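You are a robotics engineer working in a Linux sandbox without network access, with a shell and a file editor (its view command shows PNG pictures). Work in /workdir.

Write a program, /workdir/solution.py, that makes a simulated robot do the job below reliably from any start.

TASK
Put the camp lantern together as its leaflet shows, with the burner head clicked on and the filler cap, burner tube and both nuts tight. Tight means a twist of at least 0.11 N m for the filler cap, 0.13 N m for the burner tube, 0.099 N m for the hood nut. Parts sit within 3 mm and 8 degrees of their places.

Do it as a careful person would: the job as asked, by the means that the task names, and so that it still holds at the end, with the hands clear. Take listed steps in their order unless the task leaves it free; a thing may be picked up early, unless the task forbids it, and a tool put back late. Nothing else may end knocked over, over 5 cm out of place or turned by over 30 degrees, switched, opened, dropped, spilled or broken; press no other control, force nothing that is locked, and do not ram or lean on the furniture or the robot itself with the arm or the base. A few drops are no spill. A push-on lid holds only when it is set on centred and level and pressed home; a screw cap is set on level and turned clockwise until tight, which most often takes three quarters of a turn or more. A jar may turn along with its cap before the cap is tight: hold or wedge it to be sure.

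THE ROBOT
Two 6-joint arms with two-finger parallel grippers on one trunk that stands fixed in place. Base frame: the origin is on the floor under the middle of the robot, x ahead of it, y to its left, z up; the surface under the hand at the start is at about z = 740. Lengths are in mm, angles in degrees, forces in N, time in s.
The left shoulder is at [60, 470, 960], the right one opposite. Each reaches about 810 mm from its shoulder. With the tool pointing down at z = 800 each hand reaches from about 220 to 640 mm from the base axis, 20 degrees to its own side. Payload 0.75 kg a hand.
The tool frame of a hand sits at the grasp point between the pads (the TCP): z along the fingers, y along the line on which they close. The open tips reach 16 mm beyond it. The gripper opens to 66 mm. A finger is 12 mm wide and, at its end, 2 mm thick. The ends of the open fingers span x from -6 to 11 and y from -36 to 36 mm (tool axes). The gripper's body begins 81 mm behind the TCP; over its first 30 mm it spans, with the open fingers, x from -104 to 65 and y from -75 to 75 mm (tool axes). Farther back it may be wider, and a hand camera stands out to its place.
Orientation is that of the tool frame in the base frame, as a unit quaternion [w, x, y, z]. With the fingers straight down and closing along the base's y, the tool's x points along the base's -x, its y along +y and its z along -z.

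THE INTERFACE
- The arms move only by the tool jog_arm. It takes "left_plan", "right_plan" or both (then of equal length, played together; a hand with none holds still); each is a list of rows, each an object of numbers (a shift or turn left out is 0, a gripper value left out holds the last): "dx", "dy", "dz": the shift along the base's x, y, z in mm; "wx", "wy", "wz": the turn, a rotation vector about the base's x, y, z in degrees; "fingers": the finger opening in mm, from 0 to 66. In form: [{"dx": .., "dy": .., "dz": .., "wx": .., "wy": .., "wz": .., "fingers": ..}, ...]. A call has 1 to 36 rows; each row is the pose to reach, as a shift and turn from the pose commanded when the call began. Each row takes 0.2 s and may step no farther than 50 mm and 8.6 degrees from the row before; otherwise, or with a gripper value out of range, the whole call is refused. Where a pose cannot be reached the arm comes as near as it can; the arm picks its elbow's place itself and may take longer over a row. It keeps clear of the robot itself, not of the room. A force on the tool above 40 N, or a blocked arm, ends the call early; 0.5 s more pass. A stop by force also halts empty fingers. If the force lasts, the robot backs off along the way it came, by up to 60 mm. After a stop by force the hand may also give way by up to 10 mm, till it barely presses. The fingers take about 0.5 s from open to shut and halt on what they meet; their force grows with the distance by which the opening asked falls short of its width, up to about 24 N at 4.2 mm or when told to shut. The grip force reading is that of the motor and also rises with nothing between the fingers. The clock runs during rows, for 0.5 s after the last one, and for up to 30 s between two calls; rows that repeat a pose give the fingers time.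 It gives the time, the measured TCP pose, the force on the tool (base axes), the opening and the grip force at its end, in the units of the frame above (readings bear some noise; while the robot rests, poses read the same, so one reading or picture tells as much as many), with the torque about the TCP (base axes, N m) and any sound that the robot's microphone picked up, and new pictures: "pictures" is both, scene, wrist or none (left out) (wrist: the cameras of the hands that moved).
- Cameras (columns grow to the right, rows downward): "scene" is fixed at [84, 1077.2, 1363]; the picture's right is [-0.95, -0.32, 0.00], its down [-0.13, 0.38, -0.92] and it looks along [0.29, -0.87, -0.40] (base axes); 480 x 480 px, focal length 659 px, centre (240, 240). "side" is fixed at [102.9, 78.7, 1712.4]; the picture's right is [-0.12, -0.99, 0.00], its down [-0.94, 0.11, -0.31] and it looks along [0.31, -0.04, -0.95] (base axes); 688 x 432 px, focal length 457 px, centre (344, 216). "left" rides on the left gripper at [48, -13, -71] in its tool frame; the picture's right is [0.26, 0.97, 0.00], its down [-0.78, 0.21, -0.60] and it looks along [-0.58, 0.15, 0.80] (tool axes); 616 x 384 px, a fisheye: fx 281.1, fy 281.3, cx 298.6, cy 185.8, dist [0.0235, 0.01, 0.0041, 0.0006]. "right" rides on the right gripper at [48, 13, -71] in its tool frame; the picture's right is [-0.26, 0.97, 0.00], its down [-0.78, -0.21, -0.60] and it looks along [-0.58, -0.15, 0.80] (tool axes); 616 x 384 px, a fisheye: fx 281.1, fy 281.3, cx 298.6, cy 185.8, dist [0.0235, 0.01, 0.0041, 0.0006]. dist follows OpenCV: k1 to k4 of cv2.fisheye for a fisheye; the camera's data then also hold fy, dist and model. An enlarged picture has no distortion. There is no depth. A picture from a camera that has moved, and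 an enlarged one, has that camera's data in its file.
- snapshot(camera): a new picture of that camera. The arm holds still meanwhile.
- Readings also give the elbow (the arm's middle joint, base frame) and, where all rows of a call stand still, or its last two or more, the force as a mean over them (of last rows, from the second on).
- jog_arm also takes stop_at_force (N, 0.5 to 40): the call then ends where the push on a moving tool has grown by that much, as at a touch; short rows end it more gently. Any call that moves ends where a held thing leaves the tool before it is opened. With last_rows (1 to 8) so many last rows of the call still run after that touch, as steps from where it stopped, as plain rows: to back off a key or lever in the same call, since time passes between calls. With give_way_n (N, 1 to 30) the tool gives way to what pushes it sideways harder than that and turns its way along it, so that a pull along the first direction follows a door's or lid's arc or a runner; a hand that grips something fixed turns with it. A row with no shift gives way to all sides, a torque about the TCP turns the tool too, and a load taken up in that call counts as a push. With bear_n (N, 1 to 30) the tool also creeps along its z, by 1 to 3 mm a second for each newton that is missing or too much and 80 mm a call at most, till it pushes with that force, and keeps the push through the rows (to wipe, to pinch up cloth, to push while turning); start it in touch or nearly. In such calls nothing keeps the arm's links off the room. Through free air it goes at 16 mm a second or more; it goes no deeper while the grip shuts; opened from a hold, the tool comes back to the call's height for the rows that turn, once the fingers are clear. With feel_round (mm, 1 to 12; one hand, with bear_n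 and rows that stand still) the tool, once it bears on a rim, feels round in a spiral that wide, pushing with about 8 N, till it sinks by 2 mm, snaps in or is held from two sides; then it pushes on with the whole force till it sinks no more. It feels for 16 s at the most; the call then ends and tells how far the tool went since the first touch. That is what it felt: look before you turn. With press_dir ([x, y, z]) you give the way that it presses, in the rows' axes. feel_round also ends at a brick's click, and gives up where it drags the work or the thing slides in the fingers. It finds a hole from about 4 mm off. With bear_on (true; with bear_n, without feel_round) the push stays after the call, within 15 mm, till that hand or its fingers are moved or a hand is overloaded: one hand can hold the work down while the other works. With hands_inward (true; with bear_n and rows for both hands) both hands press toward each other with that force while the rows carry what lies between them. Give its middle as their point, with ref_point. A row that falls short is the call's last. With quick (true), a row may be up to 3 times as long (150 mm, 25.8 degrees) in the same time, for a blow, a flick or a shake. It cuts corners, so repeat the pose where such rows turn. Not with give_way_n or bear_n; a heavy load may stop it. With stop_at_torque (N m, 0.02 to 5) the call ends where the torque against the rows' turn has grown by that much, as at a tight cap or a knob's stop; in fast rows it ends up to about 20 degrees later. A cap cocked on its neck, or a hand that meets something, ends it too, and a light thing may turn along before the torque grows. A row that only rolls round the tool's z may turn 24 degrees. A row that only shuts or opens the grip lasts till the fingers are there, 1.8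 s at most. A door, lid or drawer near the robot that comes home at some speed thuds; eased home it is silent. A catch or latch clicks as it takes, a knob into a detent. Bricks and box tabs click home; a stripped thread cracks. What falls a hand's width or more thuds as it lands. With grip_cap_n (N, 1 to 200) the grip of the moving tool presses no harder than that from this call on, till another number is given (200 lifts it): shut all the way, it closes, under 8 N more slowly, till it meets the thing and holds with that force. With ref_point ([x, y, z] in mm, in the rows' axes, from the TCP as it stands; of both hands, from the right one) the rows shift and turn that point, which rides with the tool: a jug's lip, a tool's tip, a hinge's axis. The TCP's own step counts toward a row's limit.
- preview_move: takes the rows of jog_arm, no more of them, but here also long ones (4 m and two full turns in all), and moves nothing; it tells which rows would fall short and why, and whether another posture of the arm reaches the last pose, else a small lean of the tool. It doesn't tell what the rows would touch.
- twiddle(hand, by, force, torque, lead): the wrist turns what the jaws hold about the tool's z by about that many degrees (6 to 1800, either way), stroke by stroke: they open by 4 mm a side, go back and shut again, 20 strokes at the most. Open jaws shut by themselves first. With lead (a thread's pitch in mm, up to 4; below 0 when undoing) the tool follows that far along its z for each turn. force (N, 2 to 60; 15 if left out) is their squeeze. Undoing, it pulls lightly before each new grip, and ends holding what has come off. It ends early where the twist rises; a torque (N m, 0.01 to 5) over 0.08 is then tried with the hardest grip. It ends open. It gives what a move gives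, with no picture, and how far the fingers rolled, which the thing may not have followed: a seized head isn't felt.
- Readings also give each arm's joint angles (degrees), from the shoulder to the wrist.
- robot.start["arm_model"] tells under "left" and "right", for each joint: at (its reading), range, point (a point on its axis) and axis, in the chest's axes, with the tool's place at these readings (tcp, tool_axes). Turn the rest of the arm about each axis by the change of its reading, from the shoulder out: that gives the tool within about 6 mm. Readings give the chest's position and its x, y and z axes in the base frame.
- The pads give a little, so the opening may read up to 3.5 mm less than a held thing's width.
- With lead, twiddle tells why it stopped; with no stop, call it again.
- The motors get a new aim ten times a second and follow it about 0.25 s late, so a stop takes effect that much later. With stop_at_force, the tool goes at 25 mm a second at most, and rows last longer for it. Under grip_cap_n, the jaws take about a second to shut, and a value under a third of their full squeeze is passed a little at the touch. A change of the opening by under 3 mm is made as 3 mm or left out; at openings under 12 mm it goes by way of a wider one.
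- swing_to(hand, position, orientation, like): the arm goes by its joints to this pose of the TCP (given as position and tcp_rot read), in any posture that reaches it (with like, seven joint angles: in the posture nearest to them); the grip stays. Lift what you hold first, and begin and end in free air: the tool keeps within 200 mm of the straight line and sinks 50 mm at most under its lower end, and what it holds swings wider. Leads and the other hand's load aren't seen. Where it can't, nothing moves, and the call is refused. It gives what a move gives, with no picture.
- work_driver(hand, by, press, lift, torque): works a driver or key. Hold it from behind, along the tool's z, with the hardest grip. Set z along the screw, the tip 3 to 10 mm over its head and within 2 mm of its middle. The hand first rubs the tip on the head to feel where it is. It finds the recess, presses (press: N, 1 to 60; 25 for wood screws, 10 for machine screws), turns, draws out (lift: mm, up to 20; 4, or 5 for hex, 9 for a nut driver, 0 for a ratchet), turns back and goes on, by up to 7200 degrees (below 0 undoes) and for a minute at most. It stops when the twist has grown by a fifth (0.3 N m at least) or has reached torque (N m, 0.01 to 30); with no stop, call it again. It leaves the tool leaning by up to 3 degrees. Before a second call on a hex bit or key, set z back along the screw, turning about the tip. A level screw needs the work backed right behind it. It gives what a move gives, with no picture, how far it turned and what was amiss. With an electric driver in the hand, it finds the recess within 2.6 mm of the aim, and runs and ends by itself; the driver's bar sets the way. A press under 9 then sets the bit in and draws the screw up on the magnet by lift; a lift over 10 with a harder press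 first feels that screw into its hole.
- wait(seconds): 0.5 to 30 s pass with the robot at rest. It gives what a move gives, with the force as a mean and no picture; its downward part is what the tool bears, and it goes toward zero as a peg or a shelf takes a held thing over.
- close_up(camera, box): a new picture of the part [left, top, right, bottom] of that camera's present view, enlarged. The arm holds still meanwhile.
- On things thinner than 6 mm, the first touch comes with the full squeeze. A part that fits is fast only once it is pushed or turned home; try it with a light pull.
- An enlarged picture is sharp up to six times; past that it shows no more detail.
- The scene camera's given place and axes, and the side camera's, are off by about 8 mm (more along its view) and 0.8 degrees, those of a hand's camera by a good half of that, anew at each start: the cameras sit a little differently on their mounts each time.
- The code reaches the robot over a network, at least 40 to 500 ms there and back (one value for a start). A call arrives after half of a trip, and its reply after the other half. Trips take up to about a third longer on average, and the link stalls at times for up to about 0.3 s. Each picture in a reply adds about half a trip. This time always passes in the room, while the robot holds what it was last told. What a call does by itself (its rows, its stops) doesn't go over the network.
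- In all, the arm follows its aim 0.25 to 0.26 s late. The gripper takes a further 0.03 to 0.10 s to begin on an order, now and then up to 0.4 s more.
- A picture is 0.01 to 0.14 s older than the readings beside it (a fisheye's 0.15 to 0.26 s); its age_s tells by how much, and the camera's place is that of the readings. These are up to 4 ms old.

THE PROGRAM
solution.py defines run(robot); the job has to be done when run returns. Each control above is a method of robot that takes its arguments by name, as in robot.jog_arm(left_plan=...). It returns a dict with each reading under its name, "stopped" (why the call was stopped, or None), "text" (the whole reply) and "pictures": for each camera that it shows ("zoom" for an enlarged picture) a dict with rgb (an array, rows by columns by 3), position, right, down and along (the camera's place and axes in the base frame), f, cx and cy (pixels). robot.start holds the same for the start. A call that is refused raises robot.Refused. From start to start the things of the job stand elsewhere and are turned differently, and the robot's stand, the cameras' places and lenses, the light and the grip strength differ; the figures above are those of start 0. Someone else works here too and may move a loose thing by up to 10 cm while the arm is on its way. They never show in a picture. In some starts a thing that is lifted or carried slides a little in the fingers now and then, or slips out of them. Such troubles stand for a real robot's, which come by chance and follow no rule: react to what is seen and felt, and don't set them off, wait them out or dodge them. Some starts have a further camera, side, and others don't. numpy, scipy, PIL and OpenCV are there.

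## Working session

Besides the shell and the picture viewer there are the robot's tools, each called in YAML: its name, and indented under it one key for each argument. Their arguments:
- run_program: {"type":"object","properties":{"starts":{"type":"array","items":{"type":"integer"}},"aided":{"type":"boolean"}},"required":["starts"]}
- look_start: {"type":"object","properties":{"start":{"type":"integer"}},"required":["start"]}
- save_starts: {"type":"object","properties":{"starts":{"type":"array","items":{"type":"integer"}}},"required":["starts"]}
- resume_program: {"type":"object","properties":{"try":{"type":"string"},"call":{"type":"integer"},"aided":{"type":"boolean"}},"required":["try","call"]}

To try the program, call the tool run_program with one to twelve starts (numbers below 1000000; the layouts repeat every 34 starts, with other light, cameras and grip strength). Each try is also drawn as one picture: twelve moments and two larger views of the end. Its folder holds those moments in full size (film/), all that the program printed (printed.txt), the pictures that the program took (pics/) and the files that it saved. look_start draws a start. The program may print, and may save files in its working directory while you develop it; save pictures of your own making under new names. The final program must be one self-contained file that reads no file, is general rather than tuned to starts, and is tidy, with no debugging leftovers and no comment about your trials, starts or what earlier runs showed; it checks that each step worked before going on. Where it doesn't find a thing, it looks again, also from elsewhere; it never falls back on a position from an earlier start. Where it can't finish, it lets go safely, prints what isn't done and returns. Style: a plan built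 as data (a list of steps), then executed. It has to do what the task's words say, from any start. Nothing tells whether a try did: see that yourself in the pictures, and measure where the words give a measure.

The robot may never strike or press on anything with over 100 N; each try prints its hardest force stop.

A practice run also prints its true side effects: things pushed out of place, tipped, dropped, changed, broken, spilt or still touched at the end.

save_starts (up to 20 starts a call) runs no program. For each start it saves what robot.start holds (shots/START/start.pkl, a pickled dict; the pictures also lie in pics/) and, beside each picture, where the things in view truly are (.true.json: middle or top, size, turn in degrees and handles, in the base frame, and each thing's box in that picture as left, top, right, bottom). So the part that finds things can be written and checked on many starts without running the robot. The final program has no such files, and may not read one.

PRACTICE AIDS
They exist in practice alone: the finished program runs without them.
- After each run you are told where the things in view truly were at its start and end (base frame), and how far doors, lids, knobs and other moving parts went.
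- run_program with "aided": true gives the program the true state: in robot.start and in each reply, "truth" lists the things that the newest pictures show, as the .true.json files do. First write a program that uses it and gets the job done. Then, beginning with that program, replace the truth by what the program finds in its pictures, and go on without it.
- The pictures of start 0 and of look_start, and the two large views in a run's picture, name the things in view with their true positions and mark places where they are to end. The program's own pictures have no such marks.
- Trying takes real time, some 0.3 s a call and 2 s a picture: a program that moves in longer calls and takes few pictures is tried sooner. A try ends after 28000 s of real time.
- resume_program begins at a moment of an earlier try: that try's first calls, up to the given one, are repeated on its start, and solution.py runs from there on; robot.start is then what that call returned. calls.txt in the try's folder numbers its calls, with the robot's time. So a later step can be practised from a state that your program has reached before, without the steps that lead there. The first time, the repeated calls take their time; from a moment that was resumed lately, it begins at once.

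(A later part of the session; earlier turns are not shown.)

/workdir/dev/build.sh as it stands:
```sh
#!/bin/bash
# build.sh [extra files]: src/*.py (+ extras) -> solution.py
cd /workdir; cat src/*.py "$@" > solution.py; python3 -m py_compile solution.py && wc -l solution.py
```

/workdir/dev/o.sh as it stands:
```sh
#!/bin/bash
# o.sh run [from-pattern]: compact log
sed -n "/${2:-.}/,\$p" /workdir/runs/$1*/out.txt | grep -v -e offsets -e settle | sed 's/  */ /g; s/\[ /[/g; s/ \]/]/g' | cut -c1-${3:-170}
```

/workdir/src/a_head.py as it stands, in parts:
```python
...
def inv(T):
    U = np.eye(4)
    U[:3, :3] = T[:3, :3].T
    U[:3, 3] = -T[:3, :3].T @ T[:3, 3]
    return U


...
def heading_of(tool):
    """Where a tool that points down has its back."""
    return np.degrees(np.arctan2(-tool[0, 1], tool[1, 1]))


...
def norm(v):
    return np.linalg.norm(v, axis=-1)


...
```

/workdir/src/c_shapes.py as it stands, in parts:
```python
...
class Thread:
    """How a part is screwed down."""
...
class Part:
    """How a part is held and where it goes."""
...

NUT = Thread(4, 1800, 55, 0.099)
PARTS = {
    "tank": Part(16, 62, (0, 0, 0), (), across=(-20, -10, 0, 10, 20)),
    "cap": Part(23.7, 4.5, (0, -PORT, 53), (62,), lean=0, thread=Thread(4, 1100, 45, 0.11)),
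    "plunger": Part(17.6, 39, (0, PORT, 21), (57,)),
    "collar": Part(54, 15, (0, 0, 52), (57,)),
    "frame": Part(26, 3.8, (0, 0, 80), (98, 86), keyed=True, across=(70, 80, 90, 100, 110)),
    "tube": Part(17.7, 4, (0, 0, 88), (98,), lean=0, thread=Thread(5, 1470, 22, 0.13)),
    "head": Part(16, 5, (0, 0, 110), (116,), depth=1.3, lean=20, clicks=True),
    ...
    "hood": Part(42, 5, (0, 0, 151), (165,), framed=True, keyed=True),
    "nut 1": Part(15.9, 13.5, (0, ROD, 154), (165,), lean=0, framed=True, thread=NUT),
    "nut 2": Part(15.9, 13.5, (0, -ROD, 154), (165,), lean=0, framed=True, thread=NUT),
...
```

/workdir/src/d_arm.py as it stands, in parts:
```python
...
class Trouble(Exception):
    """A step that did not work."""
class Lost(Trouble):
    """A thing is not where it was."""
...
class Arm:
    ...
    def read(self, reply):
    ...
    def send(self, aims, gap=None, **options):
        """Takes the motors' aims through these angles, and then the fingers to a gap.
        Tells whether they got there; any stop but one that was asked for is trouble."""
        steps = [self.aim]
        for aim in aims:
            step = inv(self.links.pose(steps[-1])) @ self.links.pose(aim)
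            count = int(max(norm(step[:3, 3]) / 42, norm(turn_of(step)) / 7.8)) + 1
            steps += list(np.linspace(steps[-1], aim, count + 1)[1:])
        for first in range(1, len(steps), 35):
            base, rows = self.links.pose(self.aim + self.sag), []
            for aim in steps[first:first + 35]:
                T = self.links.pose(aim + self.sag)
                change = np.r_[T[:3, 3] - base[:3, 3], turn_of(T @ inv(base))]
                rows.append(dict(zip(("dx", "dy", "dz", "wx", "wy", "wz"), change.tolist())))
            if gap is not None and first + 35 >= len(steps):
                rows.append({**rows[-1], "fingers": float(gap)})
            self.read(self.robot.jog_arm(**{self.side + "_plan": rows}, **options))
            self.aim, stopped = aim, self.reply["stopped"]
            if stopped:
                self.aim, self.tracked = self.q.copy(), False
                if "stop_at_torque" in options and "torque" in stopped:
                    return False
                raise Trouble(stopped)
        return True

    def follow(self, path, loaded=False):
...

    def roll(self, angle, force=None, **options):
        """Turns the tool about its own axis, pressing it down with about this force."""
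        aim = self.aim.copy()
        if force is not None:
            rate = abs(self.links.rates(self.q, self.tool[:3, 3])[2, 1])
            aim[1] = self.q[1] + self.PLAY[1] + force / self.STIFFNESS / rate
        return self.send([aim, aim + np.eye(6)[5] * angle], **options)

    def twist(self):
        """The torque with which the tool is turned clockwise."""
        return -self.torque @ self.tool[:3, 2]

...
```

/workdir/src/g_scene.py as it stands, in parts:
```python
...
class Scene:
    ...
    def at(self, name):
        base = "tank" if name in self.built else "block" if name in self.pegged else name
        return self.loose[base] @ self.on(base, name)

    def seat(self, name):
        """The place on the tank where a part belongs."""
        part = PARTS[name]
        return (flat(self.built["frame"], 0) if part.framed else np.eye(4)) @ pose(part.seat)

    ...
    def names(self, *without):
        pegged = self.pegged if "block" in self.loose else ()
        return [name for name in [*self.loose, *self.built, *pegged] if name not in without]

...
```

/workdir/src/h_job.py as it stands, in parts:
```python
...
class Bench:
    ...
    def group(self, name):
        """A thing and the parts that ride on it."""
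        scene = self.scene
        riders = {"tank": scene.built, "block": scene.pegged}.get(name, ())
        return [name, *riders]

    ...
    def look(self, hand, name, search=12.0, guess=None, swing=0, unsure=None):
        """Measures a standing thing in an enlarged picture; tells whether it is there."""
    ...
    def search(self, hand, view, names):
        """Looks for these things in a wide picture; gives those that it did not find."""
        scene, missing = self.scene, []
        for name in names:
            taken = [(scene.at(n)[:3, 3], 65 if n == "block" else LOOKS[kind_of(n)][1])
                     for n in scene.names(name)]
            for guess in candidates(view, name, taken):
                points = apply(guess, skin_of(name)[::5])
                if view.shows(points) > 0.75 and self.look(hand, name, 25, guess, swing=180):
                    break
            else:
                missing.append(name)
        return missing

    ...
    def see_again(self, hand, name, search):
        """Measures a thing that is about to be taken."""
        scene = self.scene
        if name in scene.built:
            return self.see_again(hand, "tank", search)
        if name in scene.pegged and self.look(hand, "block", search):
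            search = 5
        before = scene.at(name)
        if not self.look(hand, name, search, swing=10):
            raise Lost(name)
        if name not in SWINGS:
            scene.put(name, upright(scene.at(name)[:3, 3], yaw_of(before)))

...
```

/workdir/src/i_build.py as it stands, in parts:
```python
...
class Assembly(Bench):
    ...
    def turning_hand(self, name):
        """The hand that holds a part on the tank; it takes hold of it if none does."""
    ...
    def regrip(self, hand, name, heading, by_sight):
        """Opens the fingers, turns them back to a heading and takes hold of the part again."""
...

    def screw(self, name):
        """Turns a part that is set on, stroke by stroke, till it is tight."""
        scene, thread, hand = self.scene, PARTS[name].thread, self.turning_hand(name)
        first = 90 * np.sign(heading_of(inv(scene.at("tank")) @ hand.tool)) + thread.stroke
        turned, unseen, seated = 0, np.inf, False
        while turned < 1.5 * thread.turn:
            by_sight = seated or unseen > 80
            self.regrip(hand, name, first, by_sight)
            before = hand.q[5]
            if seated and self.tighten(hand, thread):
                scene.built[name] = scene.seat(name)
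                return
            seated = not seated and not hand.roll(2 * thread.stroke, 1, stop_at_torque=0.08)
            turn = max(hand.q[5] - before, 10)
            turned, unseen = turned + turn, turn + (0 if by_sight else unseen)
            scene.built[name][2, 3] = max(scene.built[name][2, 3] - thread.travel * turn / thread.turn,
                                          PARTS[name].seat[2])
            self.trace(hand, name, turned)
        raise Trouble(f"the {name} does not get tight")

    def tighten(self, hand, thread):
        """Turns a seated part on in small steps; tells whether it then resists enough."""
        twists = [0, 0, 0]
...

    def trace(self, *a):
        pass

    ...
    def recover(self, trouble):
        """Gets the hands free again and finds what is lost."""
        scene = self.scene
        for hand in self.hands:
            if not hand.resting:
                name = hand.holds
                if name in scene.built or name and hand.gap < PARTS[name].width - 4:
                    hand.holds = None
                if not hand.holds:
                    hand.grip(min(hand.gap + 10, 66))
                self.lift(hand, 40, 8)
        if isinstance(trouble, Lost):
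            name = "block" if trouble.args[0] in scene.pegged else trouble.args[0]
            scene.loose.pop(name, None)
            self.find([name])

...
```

```bash
cd /workdir; dev/o.sh 036_start23 '=== screw on the burner' 120 | sed '/TROUBLE/q' | grep -e turned -e stopped -e 'look tank' | sed 's/^\[\([0-9]*\) [0-9]*s\]/\1/; s/step.*//; s/share//; s/stopped jog_arm stopped in \(row [0-9]*\).*/STOP \1/; s/look tank  \([0-9.]*\) n [0-9]* at/L \1/; s/turned //; s/twist //; s/tips //' | paste - - | cut -c1-150
```

```text
551 L 0.76 [304.72 61.32 739.47] -21.4 	556 L 0.75 [305.47 61.05 739.92] -21.5 
573 L 0.75 [305.6 61.1 739.87] -21.3 	577 43 0.06 lag 0.39 Fz 2.5 [-0.28 0.04 4.22]
582 STOP row 7	582 76 -0.06 lag 0.00 Fz 2.7 [0.01 0.43 3.32]
586 L 0.73 [306.3 61.4 740.02] -20.9 	591 0 0.07 lag 0.35 Fz 8.5 [-0.23 -0.63 0.91]
592 0 0.02 lag 0.52 Fz 9.0 [-0.33 -0.65 0.91]	593 0 0.06 lag 0.54 Fz 7.3 [-0.41 -0.64 0.92]
594 0 0.02 lag 0.32 Fz 8.3 [-0.44 -0.64 0.91]	595 0 0.03 lag 0.42 Fz 9.7 [-0.56 -0.62 0.81]
596 0 0.05 lag 0.53 Fz 12.7 [-0.59 -0.61 0.8]	597 0 0.06 lag 0.48 Fz 8.3 [-0.71 -0.59 0.79]
597 110 0.06 lag 0.48 Fz 8.3 [-0.71 -0.59 0.91]	609 154 0.06 lag 0.47 Fz 3.5 [-0.85 0.64 1.39]
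617 STOP row 6	617 180 -0.01 lag 0.00 Fz 2.1 [-0.53 0.08 2.36]
621 L 0.75 [306.76 61.76 739.86] -20.9 	626 0 -0.00 lag 0.69 Fz 11.0 [-0.77 -1.72 0.61]
627 0 0.00 lag 0.85 Fz 12.8 [-0.86 -1.78 0.61]	628 0 0.05 lag 0.71 Fz 9.5 [-1.07 -1.77 0.51]
629 0 0.07 lag 1.13 Fz 12.8 [-1.16 -1.81 0.5]	630 0 0.07 lag 1.16 Fz 13.5 [-0.95 -1.8 0.61]
631 0 0.08 lag 1.04 Fz 15.1 [-1.04 -1.91 0.6]	632 0 0.08 lag 0.98 Fz 16.7 [-1.16 -1.83 0.5]
632 214 0.08 lag 0.98 Fz 16.7 [-1.16 -1.83 0.61]	641 STOP row 7
641 245 -0.05 lag 0.00 Fz 2.6 [-0.48 0.15 1.91]	645 L 0.72 [306.74 61.64 739.84] -20.6 
651 0 0.08 lag 0.43 Fz 9.3 [-0.06 0.18 4.59]	652 0 0.04 lag 0.54 Fz 9.7 [-0.06 0.18 4.59]
653 0 0.08 lag 0.57 Fz 9.5 [-0.03 0.11 4.59]	654 0 0.06 lag 0.70 Fz 10.3 [-0.02 0.13 4.49]
655 0 0.04 lag 0.84 Fz 9.8 [-0.02 0.15 4.5]	656 0 0.03 lag 0.49 Fz 10.3 [-0.15 0.15 4.49]
657 0 0.04 lag 0.93 Fz 11.7 [-0.09 0.16 4.41]	657 279 0.04 lag 0.93 Fz 11.7 [-0.09 0.16 4.52]
665 322 0.04 lag 1.21 Fz 3.2 [-0.25 0.58 2.9]	672 365 0.05 lag 0.76 Fz 2.7 [0.77 -0.89 4.61]
676 L 0.68 [308.99 61.83 739.97] -20.0 	680 STOP row 4
680 375 -0.04 lag 0.00 Fz 4.4 [-0.64 0.77 2.75]	684 L 0.70 [309.02 61.32 740.] -20.1 
686 0 0.08 lag 1.15 Fz 9.1 [-0.6 0.43 2.53]	687 0 0.05 lag 0.88 Fz 12.9 [-0.45 0.37 2.54]
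688 0 -0.02 lag 1.19 Fz 11.7 [-0.49 0.4 2.52]	689 0 0.05 lag 1.21 Fz 11.4 [-0.46 0.44 2.44]
690 0 0.03 lag 1.33 Fz 11.8 [-0.42 0.37 2.44]	691 0 0.05 lag 1.61 Fz 13.0 [-0.39 0.4 2.46]
692 0 0.05 lag 1.34 Fz 13.2 [-0.11 0.45 2.15]	692 409 0.05 lag 1.34 Fz 13.2 [-0.11 0.45 2.26]
700 452 0.05 lag 1.02 Fz 5.7 [-0.49 -0.61 2.61]	706 495 0.02 lag 1.27 Fz 2.3 [0.02 0.52 4.43]
710 L 0.67 [309.56 61.13 740.08] -19.2 	718 538 -0.01 lag 1.19 Fz 7.2 [-0.72 -0.41 1.64]
725 580 0.04 lag 1.12 Fz 3.9 [-0.38 -0.41 3.26]	729 L 0.69 [310.05 60.87 740.04] -19.9 
736 623 0.08 lag 1.44 Fz 5.8 [-0.32 -0.13 0.06]	744 STOP row 7
744 652 -0.05 lag 0.00 Fz 3.3 [-0.25 0.13 2.06]	748 L 0.68 [310.57 60.55 740.06] -18.7 
753 0 0.02 lag 0.47 Fz 9.4 [0.9 -1.45 5.78]	754 0 0.04 lag 0.87 Fz 10.5 [0.77 -1.55 5.7]
755 0 0.04 lag 0.77 Fz 10.8 [0.62 -1.55 5.68]	756 0 0.05 lag 1.23 Fz 9.0 [0.47 -1.45 5.61]
757 0 -0.01 lag 1.10 Fz 12.4 [0.47 -1.43 5.61]	758 0 0.03 lag 1.18 Fz 9.4 [0.21 -1.43 5.59]
759 0 0.05 lag 1.31 Fz 11.5 [0.17 -1.46 5.51]	759 686 0.05 lag 1.31 Fz 11.5 [0.17 -1.46 5.62]
764 STOP row 4	764 702 -0.05 lag 0.00 Fz 3.2 [-0.04 0.75 3.76]
768 L 0.66 [311.8 60.36 740.06] -18.7 	773 0 0.07 lag 0.57 Fz 9.7 [-1.19 -0.41 0.67]
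774 0 0.00 lag 0.83 Fz 8.3 [-1.24 -0.38 0.69]	775 0 0.04 lag 0.69 Fz 10.1 [-1.23 -0.43 0.59]
776 0 0.04 lag 0.97 Fz 11.4 [-1.32 -0.39 0.59]	777 0 0.08 lag 1.49 Fz 10.0 [-1.35 -0.4 0.52]
778 0 0.03 lag 1.24 Fz 13.8 [-1.38 -0.41 0.51]	779 0 0.07 lag 1.86 Fz 13.1 [-1.33 -0.3 0.44]
779 735 0.07 lag 1.86 Fz 13.1 [-1.33 -0.3 0.55]	789 STOP row 6
789 764 -0.07 lag 0.00 Fz 4.1 [-1.11 -0.4 3.83]	793 L 0.66 [311.58 60.71 740.03] -18.2 
802 0 0.03 lag 0.43 Fz 6.5 [-0.85 0.47 2.81]	803 0 0.04 lag 0.53 Fz 6.8 [-0.76 0.52 2.81]
804 0 0.03 lag 0.51 Fz 6.3 [-0.68 0.54 2.79]	805 0 0.03 lag 0.84 Fz 9.5 [-0.68 0.56 2.7]
806 0 0.05 lag 1.13 Fz 7.4 [-0.58 0.64 2.74]	807 0 0.07 lag 1.02 Fz 11.3 [-0.48 0.64 2.64]
808 0 0.03 lag 1.73 Fz 11.8 [-0.48 0.7 2.59]	808 797 0.03 lag 1.73 Fz 11.8 [-0.48 0.7 2.7]
814 839 0.05 lag 1.63 Fz 2.9 [-0.15 0.43 3.12]	821 882 0.05 lag 1.45 Fz 7.5 [-0.22 -0.52 2.95]
825 L 0.64 [312.53 61.46 740.01] -18.0 	831 STOP row 7
831 909 -0.06 lag 0.00 Fz 1.9 [-0.57 -0.34 1.89]	835 L 0.66 [312.77 61.23 739.91] -18.0 
840 0 0.04 lag 0.37 Fz 6.4 [0.02 -0.21 4.11]	841 0 0.06 lag 0.65 Fz 9.3 [0.13 -0.14 4.06]
842 0 0.05 lag 0.73 Fz 9.9 [0.14 -0.23 4.05]	843 0 0.04 lag 0.72 Fz 9.7 [0.14 -0.21 4.05]
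844 0 0.07 lag 1.32 Fz 10.2 [0.15 -0.21 4.]	845 0 0.04 lag 1.32 Fz 9.1 [0.16 -0.31 3.99]
846 0 0.02 lag 1.27 Fz 9.0 [0.26 -0.26 3.99]	846 943 0.02 lag 1.27 Fz 9.0 [0.26 -0.26 4.11]
856 985 0.07 lag 1.77 Fz 1.4 [-0.45 1.57 0.75]	868 1027 0.03 lag 2.09 Fz 5.3 [-0.95 -0.21 0.8]
872 L 0.62 [314.07 63.2 740.] -20.1 	877 1070 0.07 lag 1.34 Fz 2.1 [-0.28 0.09 4.63]
884 1112 0.08 lag 1.88 Fz 2.6 [-0.76 -0.24 4.69]	888 L 0.67 [314.46 63.66 740.] -18.1 
893 1154 0.03 lag 1.62 Fz 5.3 [-0.39 0.15 3.69]	903 1197 0.05 lag 1.63 Fz 4.7 [-0.45 -0.09 0.86]
907 L 0.71 [314.45 63.6 739.85] -18.3 	914 1239 0.03 lag 1.25 Fz 5.3 [-0.23 -0.01 2.5]
923 1282 0.05 lag 1.75 Fz 3.3 [0.13 0.21 1.08]	927 L 0.65 [314.85 63.36 740.11] -18.3 
932 STOP row 6	932 1308 -0.04 lag 0.00 Fz 5.1 [0.24 1.01 4.57]
936 L 0.65 [315.47 63.54 740.] -18.1 	941 0 0.03 lag 0.18 Fz 7.3 [-1.54 0.36 0.44]
942 0 0.08 lag 0.66 Fz 7.7 [-1.51 0.47 0.45]	943 0 0.04 lag 1.22 Fz 9.6 [-1.45 0.54 0.38]
944 0 0.05 lag 0.98 Fz 9.4 [-1.38 0.67 0.38]	945 0 0.10 lag 1.27 Fz 11.2 [-1.23 0.64 0.3]
946 0 0.08 lag 1.69 Fz 13.8 [-1.15 0.7 0.33]	947 0 0.10 lag 2.03 Fz 12.9 [-1.18 0.71 0.26]
947 1341 0.10 lag 2.03 Fz 12.9 [-1.18 0.71 0.37]	956 STOP row 5
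956 1358 -0.04 lag 0.00 Fz 1.4 [-2.12 -0.47 2.88]	960 L 0.66 [314.81 65.83 739.92] -17.0 
965 0 0.02 lag -0.04 Fz 6.4 [0.27 -0.79 4.72]	966 0 -0.00 lag 0.53 Fz 7.6 [0.33 -0.78 4.64]
967 0 0.06 lag 0.45 Fz 9.7 [0.31 -0.8 4.63]	968 0 0.02 lag 0.49 Fz 14.1 [0.17 -0.84 4.51]
969 0 0.02 lag 0.47 Fz 13.8 [0.15 -0.8 4.55]	970 0 0.05 lag 0.79 Fz 11.5 [0.03 -0.82 4.44]
971 0 0.09 lag 0.77 Fz 11.8 [0.04 -0.8 4.44]	971 1392 0.09 lag 0.77 Fz 11.8 [0.04 -0.8 4.56]
983 1434 0.03 lag 1.99 Fz 4.6 [0. -0.8 2.]	995 1476 0.15 lag 2.27 Fz 5.1 [0.1 0.97 0.91]
999 L 0.68 [315.12 65.72 740.03] -17.0 	1008 1517 0.24 lag 2.39 Fz 3.6 [0.73 2.78 0.87]
1015 1558 0.32 lag 2.97 Fz 3.2 [-0.38 1.71 2.56]	1019 L 0.71 [315.11 66.41 740.01] -36.4 
1025 1600 0.18 lag 1.82 Fz 5.6 [2.89 5.29 2.55]	1032 1643 0.27 lag 2.02 Fz 8.6 [1.25 3.82 2.42]
1036 L 0.72 [318.69 68.37 740.05] -56.1 	1042 1685 0.16 lag 1.55 Fz 6.6 [1.07 3.6 1.77]
1048 1727 0.10 lag 1.49 Fz 6.4 [3.24 3.35 5.06]	1052 L 0.75 [320.92 67.87 740.06] -76.3 
1056 1769 0.16 lag 2.12 Fz 6.5 [0.63 2.41 2.81]	1065 1810 0.35 lag 3.23 Fz 13.4 [2.74 -0.81 0.57]
1069 L 0.76 [322.78 62.91 740.06] -97.0 	1070 STOP row 4
1070 TROUBLE Trouble('stopped in row 4 (left hand): the held thing left the tool; the commanded pose is now the 	
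```

```bash
cd /workdir; python3 - <<'E'
import re
t=open('runs/036_start23/replies.txt').read().split('--- ')[1:]
for b in t:
    n=int(b.split()[0])
    if 938<=n<=953 or 995<=n<=996:
        g=lambda k:(re.search(k+r': (.*)',b) or [0,''])[1]
        print(n,b.split('\n')[0][4:40],g('time'),g('left_joint angles'),g('left_torque'),g('left_contact_force'),g('left_finger_gap'))
print(t[940])
E
```

```text
938 jog_arm {'left_plan': 2} 1485.9 [56.6, 31.9, 0.0, 85.6, 1.9, 62.9, -31.5] [-0.17, -0.05, -0.02] [0.6, -1.6, 1.6] 27.8
939 jog_arm {'left_plan': 2} 1487.2 [56.8, 31.9, 0.0, 85.7, 1.9, 63.1, -31.5] [-0.1, -0.09, 0.03] [0.0, 0.5, -0.2] 27.8
940 jog_arm {'left_plan': 3, 'grip_cap_n 1488.8 [56.7, 31.9, 0.0, 85.9, 2.4, 63.0, -31.7] [0.23, -0.31, -0.02] [4.8, -5.1, 6.2] 16.6
941 jog_arm {'left_plan': 2} 1490.1 [56.7, 31.9, 0.0, 85.9, 2.4, 63.0, -36.3] [-0.01, -0.21, 0.03] [1.2, 0.6, 7.3] 16.6
942 jog_arm {'left_plan': 2} 1491.3 [56.8, 32.0, 0.0, 85.6, 2.1, 63.4, -40.8] [-0.21, -0.13, 0.08] [-1.1, 4.3, 7.7] 16.6
943 jog_arm {'left_plan': 2} 1492.5 [56.9, 32.1, 0.0, 85.4, 1.7, 63.6, -45.4] [-0.24, -0.11, 0.04] [-1.0, 4.6, 9.6] 16.6
944 jog_arm {'left_plan': 2} 1493.7 [57.1, 32.3, 0.0, 85.1, 1.4, 64.0, -50.5] [-0.28, -0.11, 0.05] [-2.8, 5.1, 9.4] 16.6
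945 jog_arm {'left_plan': 2} 1494.9 [57.1, 32.4, 0.0, 85.0, 1.3, 64.2, -55.3] [-0.23, -0.37, 0.09] [-2.6, 6.2, 11.2] 16.6
946 jog_arm {'left_plan': 2} 1496.2 [57.2, 32.4, 0.0, 85.0, 0.9, 64.2, -59.8] [-0.03, -0.04, 0.08] [0.9, 2.0, 13.8] 16.6
947 jog_arm {'left_plan': 2} 1497.4 [57.4, 32.4, 0.0, 85.0, 0.5, 64.2, -64.5] [0.01, 0.08, 0.1] [2.3, 1.4, 12.9] 16.6
948 jog_arm {'left_plan': 3} 1499.0 [57.9, 32.4, 0.0, 84.9, -0.3, 65.0, -63.3] [0.04, 0.01, 0.01] [1.9, -1.2, 7.2] 27.8
949 jog_arm {'left_plan': 6} 1501.0 [57.9, 32.4, 0.0, 85.0, 1.2, 64.2, -33.2] [0.18, -0.13, -0.16] [4.2, -10.0, 10.5] 27.4
950 jog_arm {'left_plan': 5} 1502.9 [57.1, 30.6, 0.0, 85.6, 2.7, 65.1, -31.2] [-0.2, -0.09, 0.01] [2.5, -2.7, -4.8] 27.6
951 jog_arm {'left_plan': 5} 1504.7 [56.9, 32.1, 0.0, 84.9, 1.5, 64.4, -31.1] [0.13, 0.12, 0.03] [-4.1, 5.5, 0.5] 27.6
952 jog_arm {'left_plan': 2} 1505.9 [56.8, 32.2, 0.0, 84.6, 1.6, 64.2, -31.1] [0.18, 0.05, -0.01] [-1.7, 3.4, 1.4] 27.6
953 jog_arm {'left_plan': 2} 1507.1 [56.9, 32.2, 0.0, 84.6, 1.6, 64.2, -31.1] [-0.15, -0.11, -0.03] [-2.4, 3.9, 0.3] 27.6
995 jog_arm {'left_plan': 7, 'stop_at_to 1571.7 [57.3, 32.1, 0.0, 85.6, 0.2, 63.7, -72.0] [0.1, 0.13, 0.15] [-0.4, 1.3, 5.1] 16.3
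996 jog_arm {'left_plan': 3} 1573.3 [57.6, 32.2, 0.0, 85.4, -1.0, 64.0, -70.9] [-0.11, -0.02, 0.02] [-1.1, 2.5, 1.5] 27.4
941 jog_arm {'left_plan': 2}
time: 1490.1
left_position: [313.1, 71.4, 844.2]
left_tcp_rot: [-0.01, 0.718, 0.696, -0.018]
left_contact_force: [1.2, 0.6, 7.3]
left_torque: [-0.01, -0.21, 0.03]
left_finger_gap: 16.6
left_grip_force: 32.6
left_joint angles: [56.7, 31.9, 0.0, 85.9, 2.4, 63.0, -36.3]
left_elbow: [174.9, 294.8, 1182.9]
right_position: [260.7, -387.4, 1023.7]
right_tcp_rot: [0.001, -0.105, 0.994, -0.004]
right_contact_force: [0.6, -0.2, 0.0]
right_torque: [-0.01, -0.01, -0.03]
right_finger_gap: 34.2
right_grip_force: 0.1
right_joint angles: [22.9, -26.6, 0.0, 122.7, -0.5, 84.0, 10.8]
right_elbow: [-15.1, -501.9, 1255.1]
left joints allow a turn about the tool's z of: [130.0, -210.0]
chest position: [-0.1, -0.1, 959.9]
chest axes: [[1.0, 0.0, 0.0], [0.0, 1.0, 0.0001], [0.0, -0.0001, 1.0]]
```

```bash
cd /workdir; python3 - <<'E'
import re,glob,numpy as np
np.set_printoptions(precision=1,suppress=True,linewidth=200)
for f in sorted(glob.glob('runs/036*/out.txt')):
    a=[[float(x) for x in re.findall(r'-?\d+\.\d*',l.split('alight')[1])] for l in open(f) if 'alight' in l]
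    a=np.array(a); print(f,len(a),'z err',np.percentile(a[:,2],[0,10,50,90,100]),'xy',np.percentile(np.hypot(a[:,0],a[:,1]),[50,90,100]),'turn',np.percentile(np.linalg.norm(a[:,3:5],axis=1),[50,90,100]))
E
dev/o.sh 036_start1 '=== screw on the filler' 150 | sed -n '1,75p' | grep -v -e 'grip [0-9]' | sed 's/^\[\([0-9]*\) [0-9]*s\]/\1/; s/step.*//; s/share//'
```

```text
runs/036_start0/out.txt 17 z err [-1.  -0.8  2.1  3.5  4.4] xy [0.5 0.7 2.2] turn [0.3 0.6 0.9]
runs/036_start1/out.txt 17 z err [-0.4  0.1  1.1  2.4  2.7] xy [0.5 0.7 1.2] turn [0.3 0.5 1. ]
77 ========= screw on the filler cap
77 CHECKPOINT cap
77 take cap left lean 0 at [381.12 198.44]
82 look block  0.71 n 653 at [412.43 177.25 739.62] -33.9 
84 look cap  0.69 n 327 at [381.22 198.4 766.84] -34.0 
87 look block  0.72 n 589 at [412.68 176.87 739.35] -34.0 
89 look cap  0.69 n 324 at [379.81 199.42 766.94] -34.1 
93 alight [-0. -0.8 -0.1] [-0.1 -0.1 -0.1]
97 look held cap  0.78 n 282 at [378.4 200.44 792.37] -34.0 
97 held cap [-1.24 0.21 16.11] [0.16 0.42 -57.3]
100 look tank  0.65 n 635 at [290.11 32.68 740.43] -22.0 
102 look held cap  0.78 n 282 at [278.44 -0.9 820.15] -110.7 
102 held cap [-1.07 0.28 16.06] [0.15 0.56 -57.3]
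105 look tank  0.62 n 652 at [290.7 31.33 740.09] -21.9 
107 to 66.6 -> 67.0 [0.2 -0.9] tilt [0. 0.1] Fz 2.3
108 to 65.3 -> 64.8 [-0.5 0.6] tilt [0.2 -0.3] Fz 1.5
109 to 64.0 -> 63.6 [0.2 -0.2] tilt [0.1 -0.2] Fz 1.9
110 to 62.7 -> 61.3 [0. -0.1] tilt [0.2 -0.3] Fz 1.1
111 to 61.0 -> 61.1 [0.3 -0.5] tilt [0.1 -0.2] Fz 2.7
112 to 59.7 -> 58.7 [-0.2 0.7] tilt [0.2 -0.4] Fz 2.1
113 to 57.4 -> 56.7 [-0.1 0.] tilt [0.3 -0.4] Fz 4.8
114 to 56.1 -> 56.7 [-0.1 0.] tilt [0.3 -0.4] Fz 4.2
115 to 54.8 -> 56.7 [-0.1 0.] tilt [0.3 -0.4] Fz 6.3
116 to 53.5 -> 56.7 [-0.1 -0.1] tilt [0.3 -0.4] Fz 6.6
117 to 52.2 -> 56.7 [-0. -0.2] tilt [0.3 -0.4] Fz 9.5
118 to 50.9 -> 56.6 [-0. -0.2] tilt [0.3 -0.4] Fz 14.9
122 look tank  0.70 n 803 at [291.33 31.05 739.82] -21.7 
127 alight [0.2 -0.3 2.] [-0.1 0.3 0.7]
129 stopped jog_arm stopped in row 12 (left hand): the torque grew by the amount asked; the commanded pose is now the measured one
129 turned 74 twist -0.08 lag 0.00 Fz 0.4 tips [-1.04 -0.43 2.05]
133 look tank  0.73 n 798 at [290.97 31.5 739.91] -21.7 
134 untracked aim off [0.03 -0.15 1.13 -0.4 -1.27 -0.23] sag [-0.09 -1.03 -0.92 0.24 -0.14 -0.13]
135 untracked aim off [0.08 -0.14 0.33 -0.22 -0.12 0.09] sag [-0.09 -1.03 -0.92 0.24 -0.14 -0.13]
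137 alight [-0.4 -0.5 0.5] [-0.5 -0.1 0.1]
139 turned 0 twist 0.09 lag 0.34 Fz 7.7 tips [-1.29 1.53 2.97]
140 turned 0 twist 0.07 lag 0.30 Fz 9.5 tips [-1.22 1.55 2.97]
141 turned 0 twist 0.09 lag 0.04 Fz 8.4 tips [-1.04 1.65 2.88]
142 turned 0 twist 0.06 lag 0.50 Fz 10.0 tips [-0.92 1.72 2.87]
143 turned 0 twist 0.07 lag 0.34 Fz 10.1 tips [-0.68 1.6 2.67]
144 turned 0 twist 0.05 lag 0.30 Fz 11.0 tips [-0.53 1.53 2.57]
145 turned 0 twist 0.08 lag 0.29 Fz 11.1 tips [-0.45 1.56 2.57]
145 turned 108 twist 0.08 lag 0.29 Fz 11.1 tips [-0.45 1.56 2.7]
149 alight [-0.3 -0.4 2.7] [-1. -0.2 0.4]
151 turned 198 twist 0.06 lag 0.41 Fz 7.0 tips [-0.24 -1.2 1.48]
155 look tank  0.72 n 804 at [291.1 30.5 739.8] -20.7 
159 alight [-0.4 -0.3 0.9] [-0. -0.2 -0.4]
161 turned 287 twist 0.03 lag 0.85 Fz 4.9 tips [-1.05 0.46 3.]
165 look tank  0.73 n 830 at [291.31 31.22 739.99] -20.9 
168 alight [-0.7 0. 1.7] [-0. -0.3 -0.1]
170 turned 376 twist 0.06 lag 0.78 Fz 6.0 tips [-0.65 -0.55 2.51]
174 look tank  0.73 n 814 at [291.45 31.28 739.98] -20.5 
182 alight [1.1 -0.4 2.5] [-0.4 0. 0.1]
184 turned 465 twist 0.13 lag 0.74 Fz 9.9 tips [-0.26 -0.03 1.97]
188 look tank  0.74 n 800 at [291.33 31.04 739.92] -20.5 
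193 alight [-0.2 -0.2 2.3] [-0. 0.4 0.3]
195 turned 555 twist 0.01 lag 0.63 Fz 3.0 tips [-0.47 0.09 2.29]
199 look tank  0.75 n 804 at [291.15 31.28 739.89] -21.1 
206 alight [-0.2 0.4 0.9] [0.2 -0.1 -0.]Traceback (most recent call last):
  File "<stdin>", line 5, in <module>
ValueError: setting an array element with a sequence. The requested array has an inhomogeneous shape after 1 dimensions. The detected shape was (95,) + inhomogeneous part.
```

```bash
cd /workdir; python3 - <<'E'
p='src/i_build.py'; s=open(p).read()
a=s.index("    def screw(self, name):"); b=s.index("    def trace(self")
s=s[:a]+'''    def screw(self, name):
        """Turns a part that is set on till it is tight: in long strokes at first, and near its
        seat in short steps, pressing the tank down, till it has resisted for several of them."""
        scene, part, hand = self.scene, PARTS[name], self.turning_hand(name)
        thread, pitch = part.thread, part.thread.travel / part.thread.turn
        first = 90 * np.sign(heading_of(inv(scene.at("tank")) @ hand.tool)) + thread.stroke
        left, unseen, room, excess = (scene.built[name][2, 3] - part.seat[2]) / pitch, np.inf, 0, 0
        while excess < 0.2:
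            if left < -thread.turn / 2:
                raise Trouble(f"the {name} does not get tight")
            if room < 5:
                self.regrip(hand, name, first, unseen > 80 or excess > 0)
                unseen, room = 0 if unseen > 80 or excess > 0 else unseen, 2 * thread.stroke
            step = min(5 if excess > 0 else max(left - 90, 12), room)
            hand.roll(step, 6 if step < 13 else 1)
            excess = max(excess + min(hand.twist() - thread.tight - 0.015, 0.08), 0)
            left, unseen, room = left - step, unseen + step, room - step
            scene.built[name][2, 3] = part.seat[2] + max(left, 0) * pitch
            self.trace(hand, name, thread.turn - left)
        scene.built[name] = scene.seat(name)

'''+s[b:]
open(p,'w').write(s)
p='src/c_shapes.py'; s=open(p).read()
s=s.replace('Part(23.7, 4.5,','Part(23.7, 6.5,').replace('Part(17.7, 4,','Part(17.7, 6.5,').replace('Part(15.9, 13.5,','Part(15.9, 15.5,').replace('Thread(4, 1100, 45','Thread(4, 1070, 45').replace('NUT = Thread(4, 1800, 55, 0.099)','NUT = Thread(4, 1400, 55, 0.099)')
open(p,'w').write(s)
p='src/d_arm.py'; s=open(p).read()
old=s[s.index('        """Takes the motors\' aims'):s.index('        steps = [self.aim]')]
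s=s.replace(old,'        """Takes the motors\' aims through these angles, and then the fingers to a gap."""\n')
s=s.replace('''            self.aim, stopped = aim, self.reply["stopped"]
            if stopped:
                self.aim, self.tracked = self.q.copy(), False
                if "stop_at_torque" in options and "torque" in stopped:
                    return False
                raise Trouble(stopped)
        return True
''','''            self.aim = aim
            if self.reply["stopped"]:
                self.aim, self.tracked = self.q.copy(), False
                raise Trouble(self.reply["stopped"])
''')
s=s.replace("def roll(self, angle, force=None, **options):","def roll(self, angle, force=None):").replace("        return self.send([aim, aim + np.eye(6)[5] * angle], **options)","        self.send([aim, aim + np.eye(6)[5] * angle])")
open(p,'w').write(s)
p='src/h_job.py'; s=open(p).read()
s=s.replace('''        if not self.look(hand, name, search, swing=10):
            raise Lost(name)''','''        if not (self.look(hand, name, search, swing=10) or self.look(hand, name, 30, swing=60)):
            raise Lost(name)''')
open(p,'w').write(s)
E
```

```text
(no output)
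```

```bash
cd /workdir; python3 - <<'E'
p='src/i_build.py'; s=open(p).read()
s=s.replace('''            scene.loose.pop(name, None)
''','')
open(p,'w').write(s)
p='src/h_job.py'; s=open(p).read()
s=s.replace("for n in scene.names(name)]\n            for guess","for n in scene.names(*self.group(name))]\n            for guess")
open(p,'w').write(s)
E
grep -n "self.group" src/*.py; dev/build.sh dev/debug.py
cat > dev/sum.sh <<'E'
#!/bin/bash
# sum.sh RUN : one-paragraph summary of each start
for d in /workdir/runs/$1*; do echo "## $(basename $d) $(grep -e '=====' $d/out.txt | tail -1 | sed 's/=========//') | $(tail -1 $d/out.txt)"; grep -e TROUBLE -e Error -e REFUSED -e MOVED -e 'SOUND' $d/out.txt | grep -v 'heard: snap' | sed 's/  */ /g; s/\[ /[/g; s/ \]/]/g; s/; the commanded pose is now the measured one//; s/< carry_out//; s/^\[\([0-9]*\) [0-9]*s\]/\1/; s/TROUBLE //' | cut -c1-${2:-150} | head -${3:-8}; done
E
chmod +x dev/sum.sh
```

```text
src/h_job.py:40:        scene, names = self.scene, self.group(name)
src/h_job.py:65:                     for n in scene.names(*self.group(name))]
1845 solution.py
```

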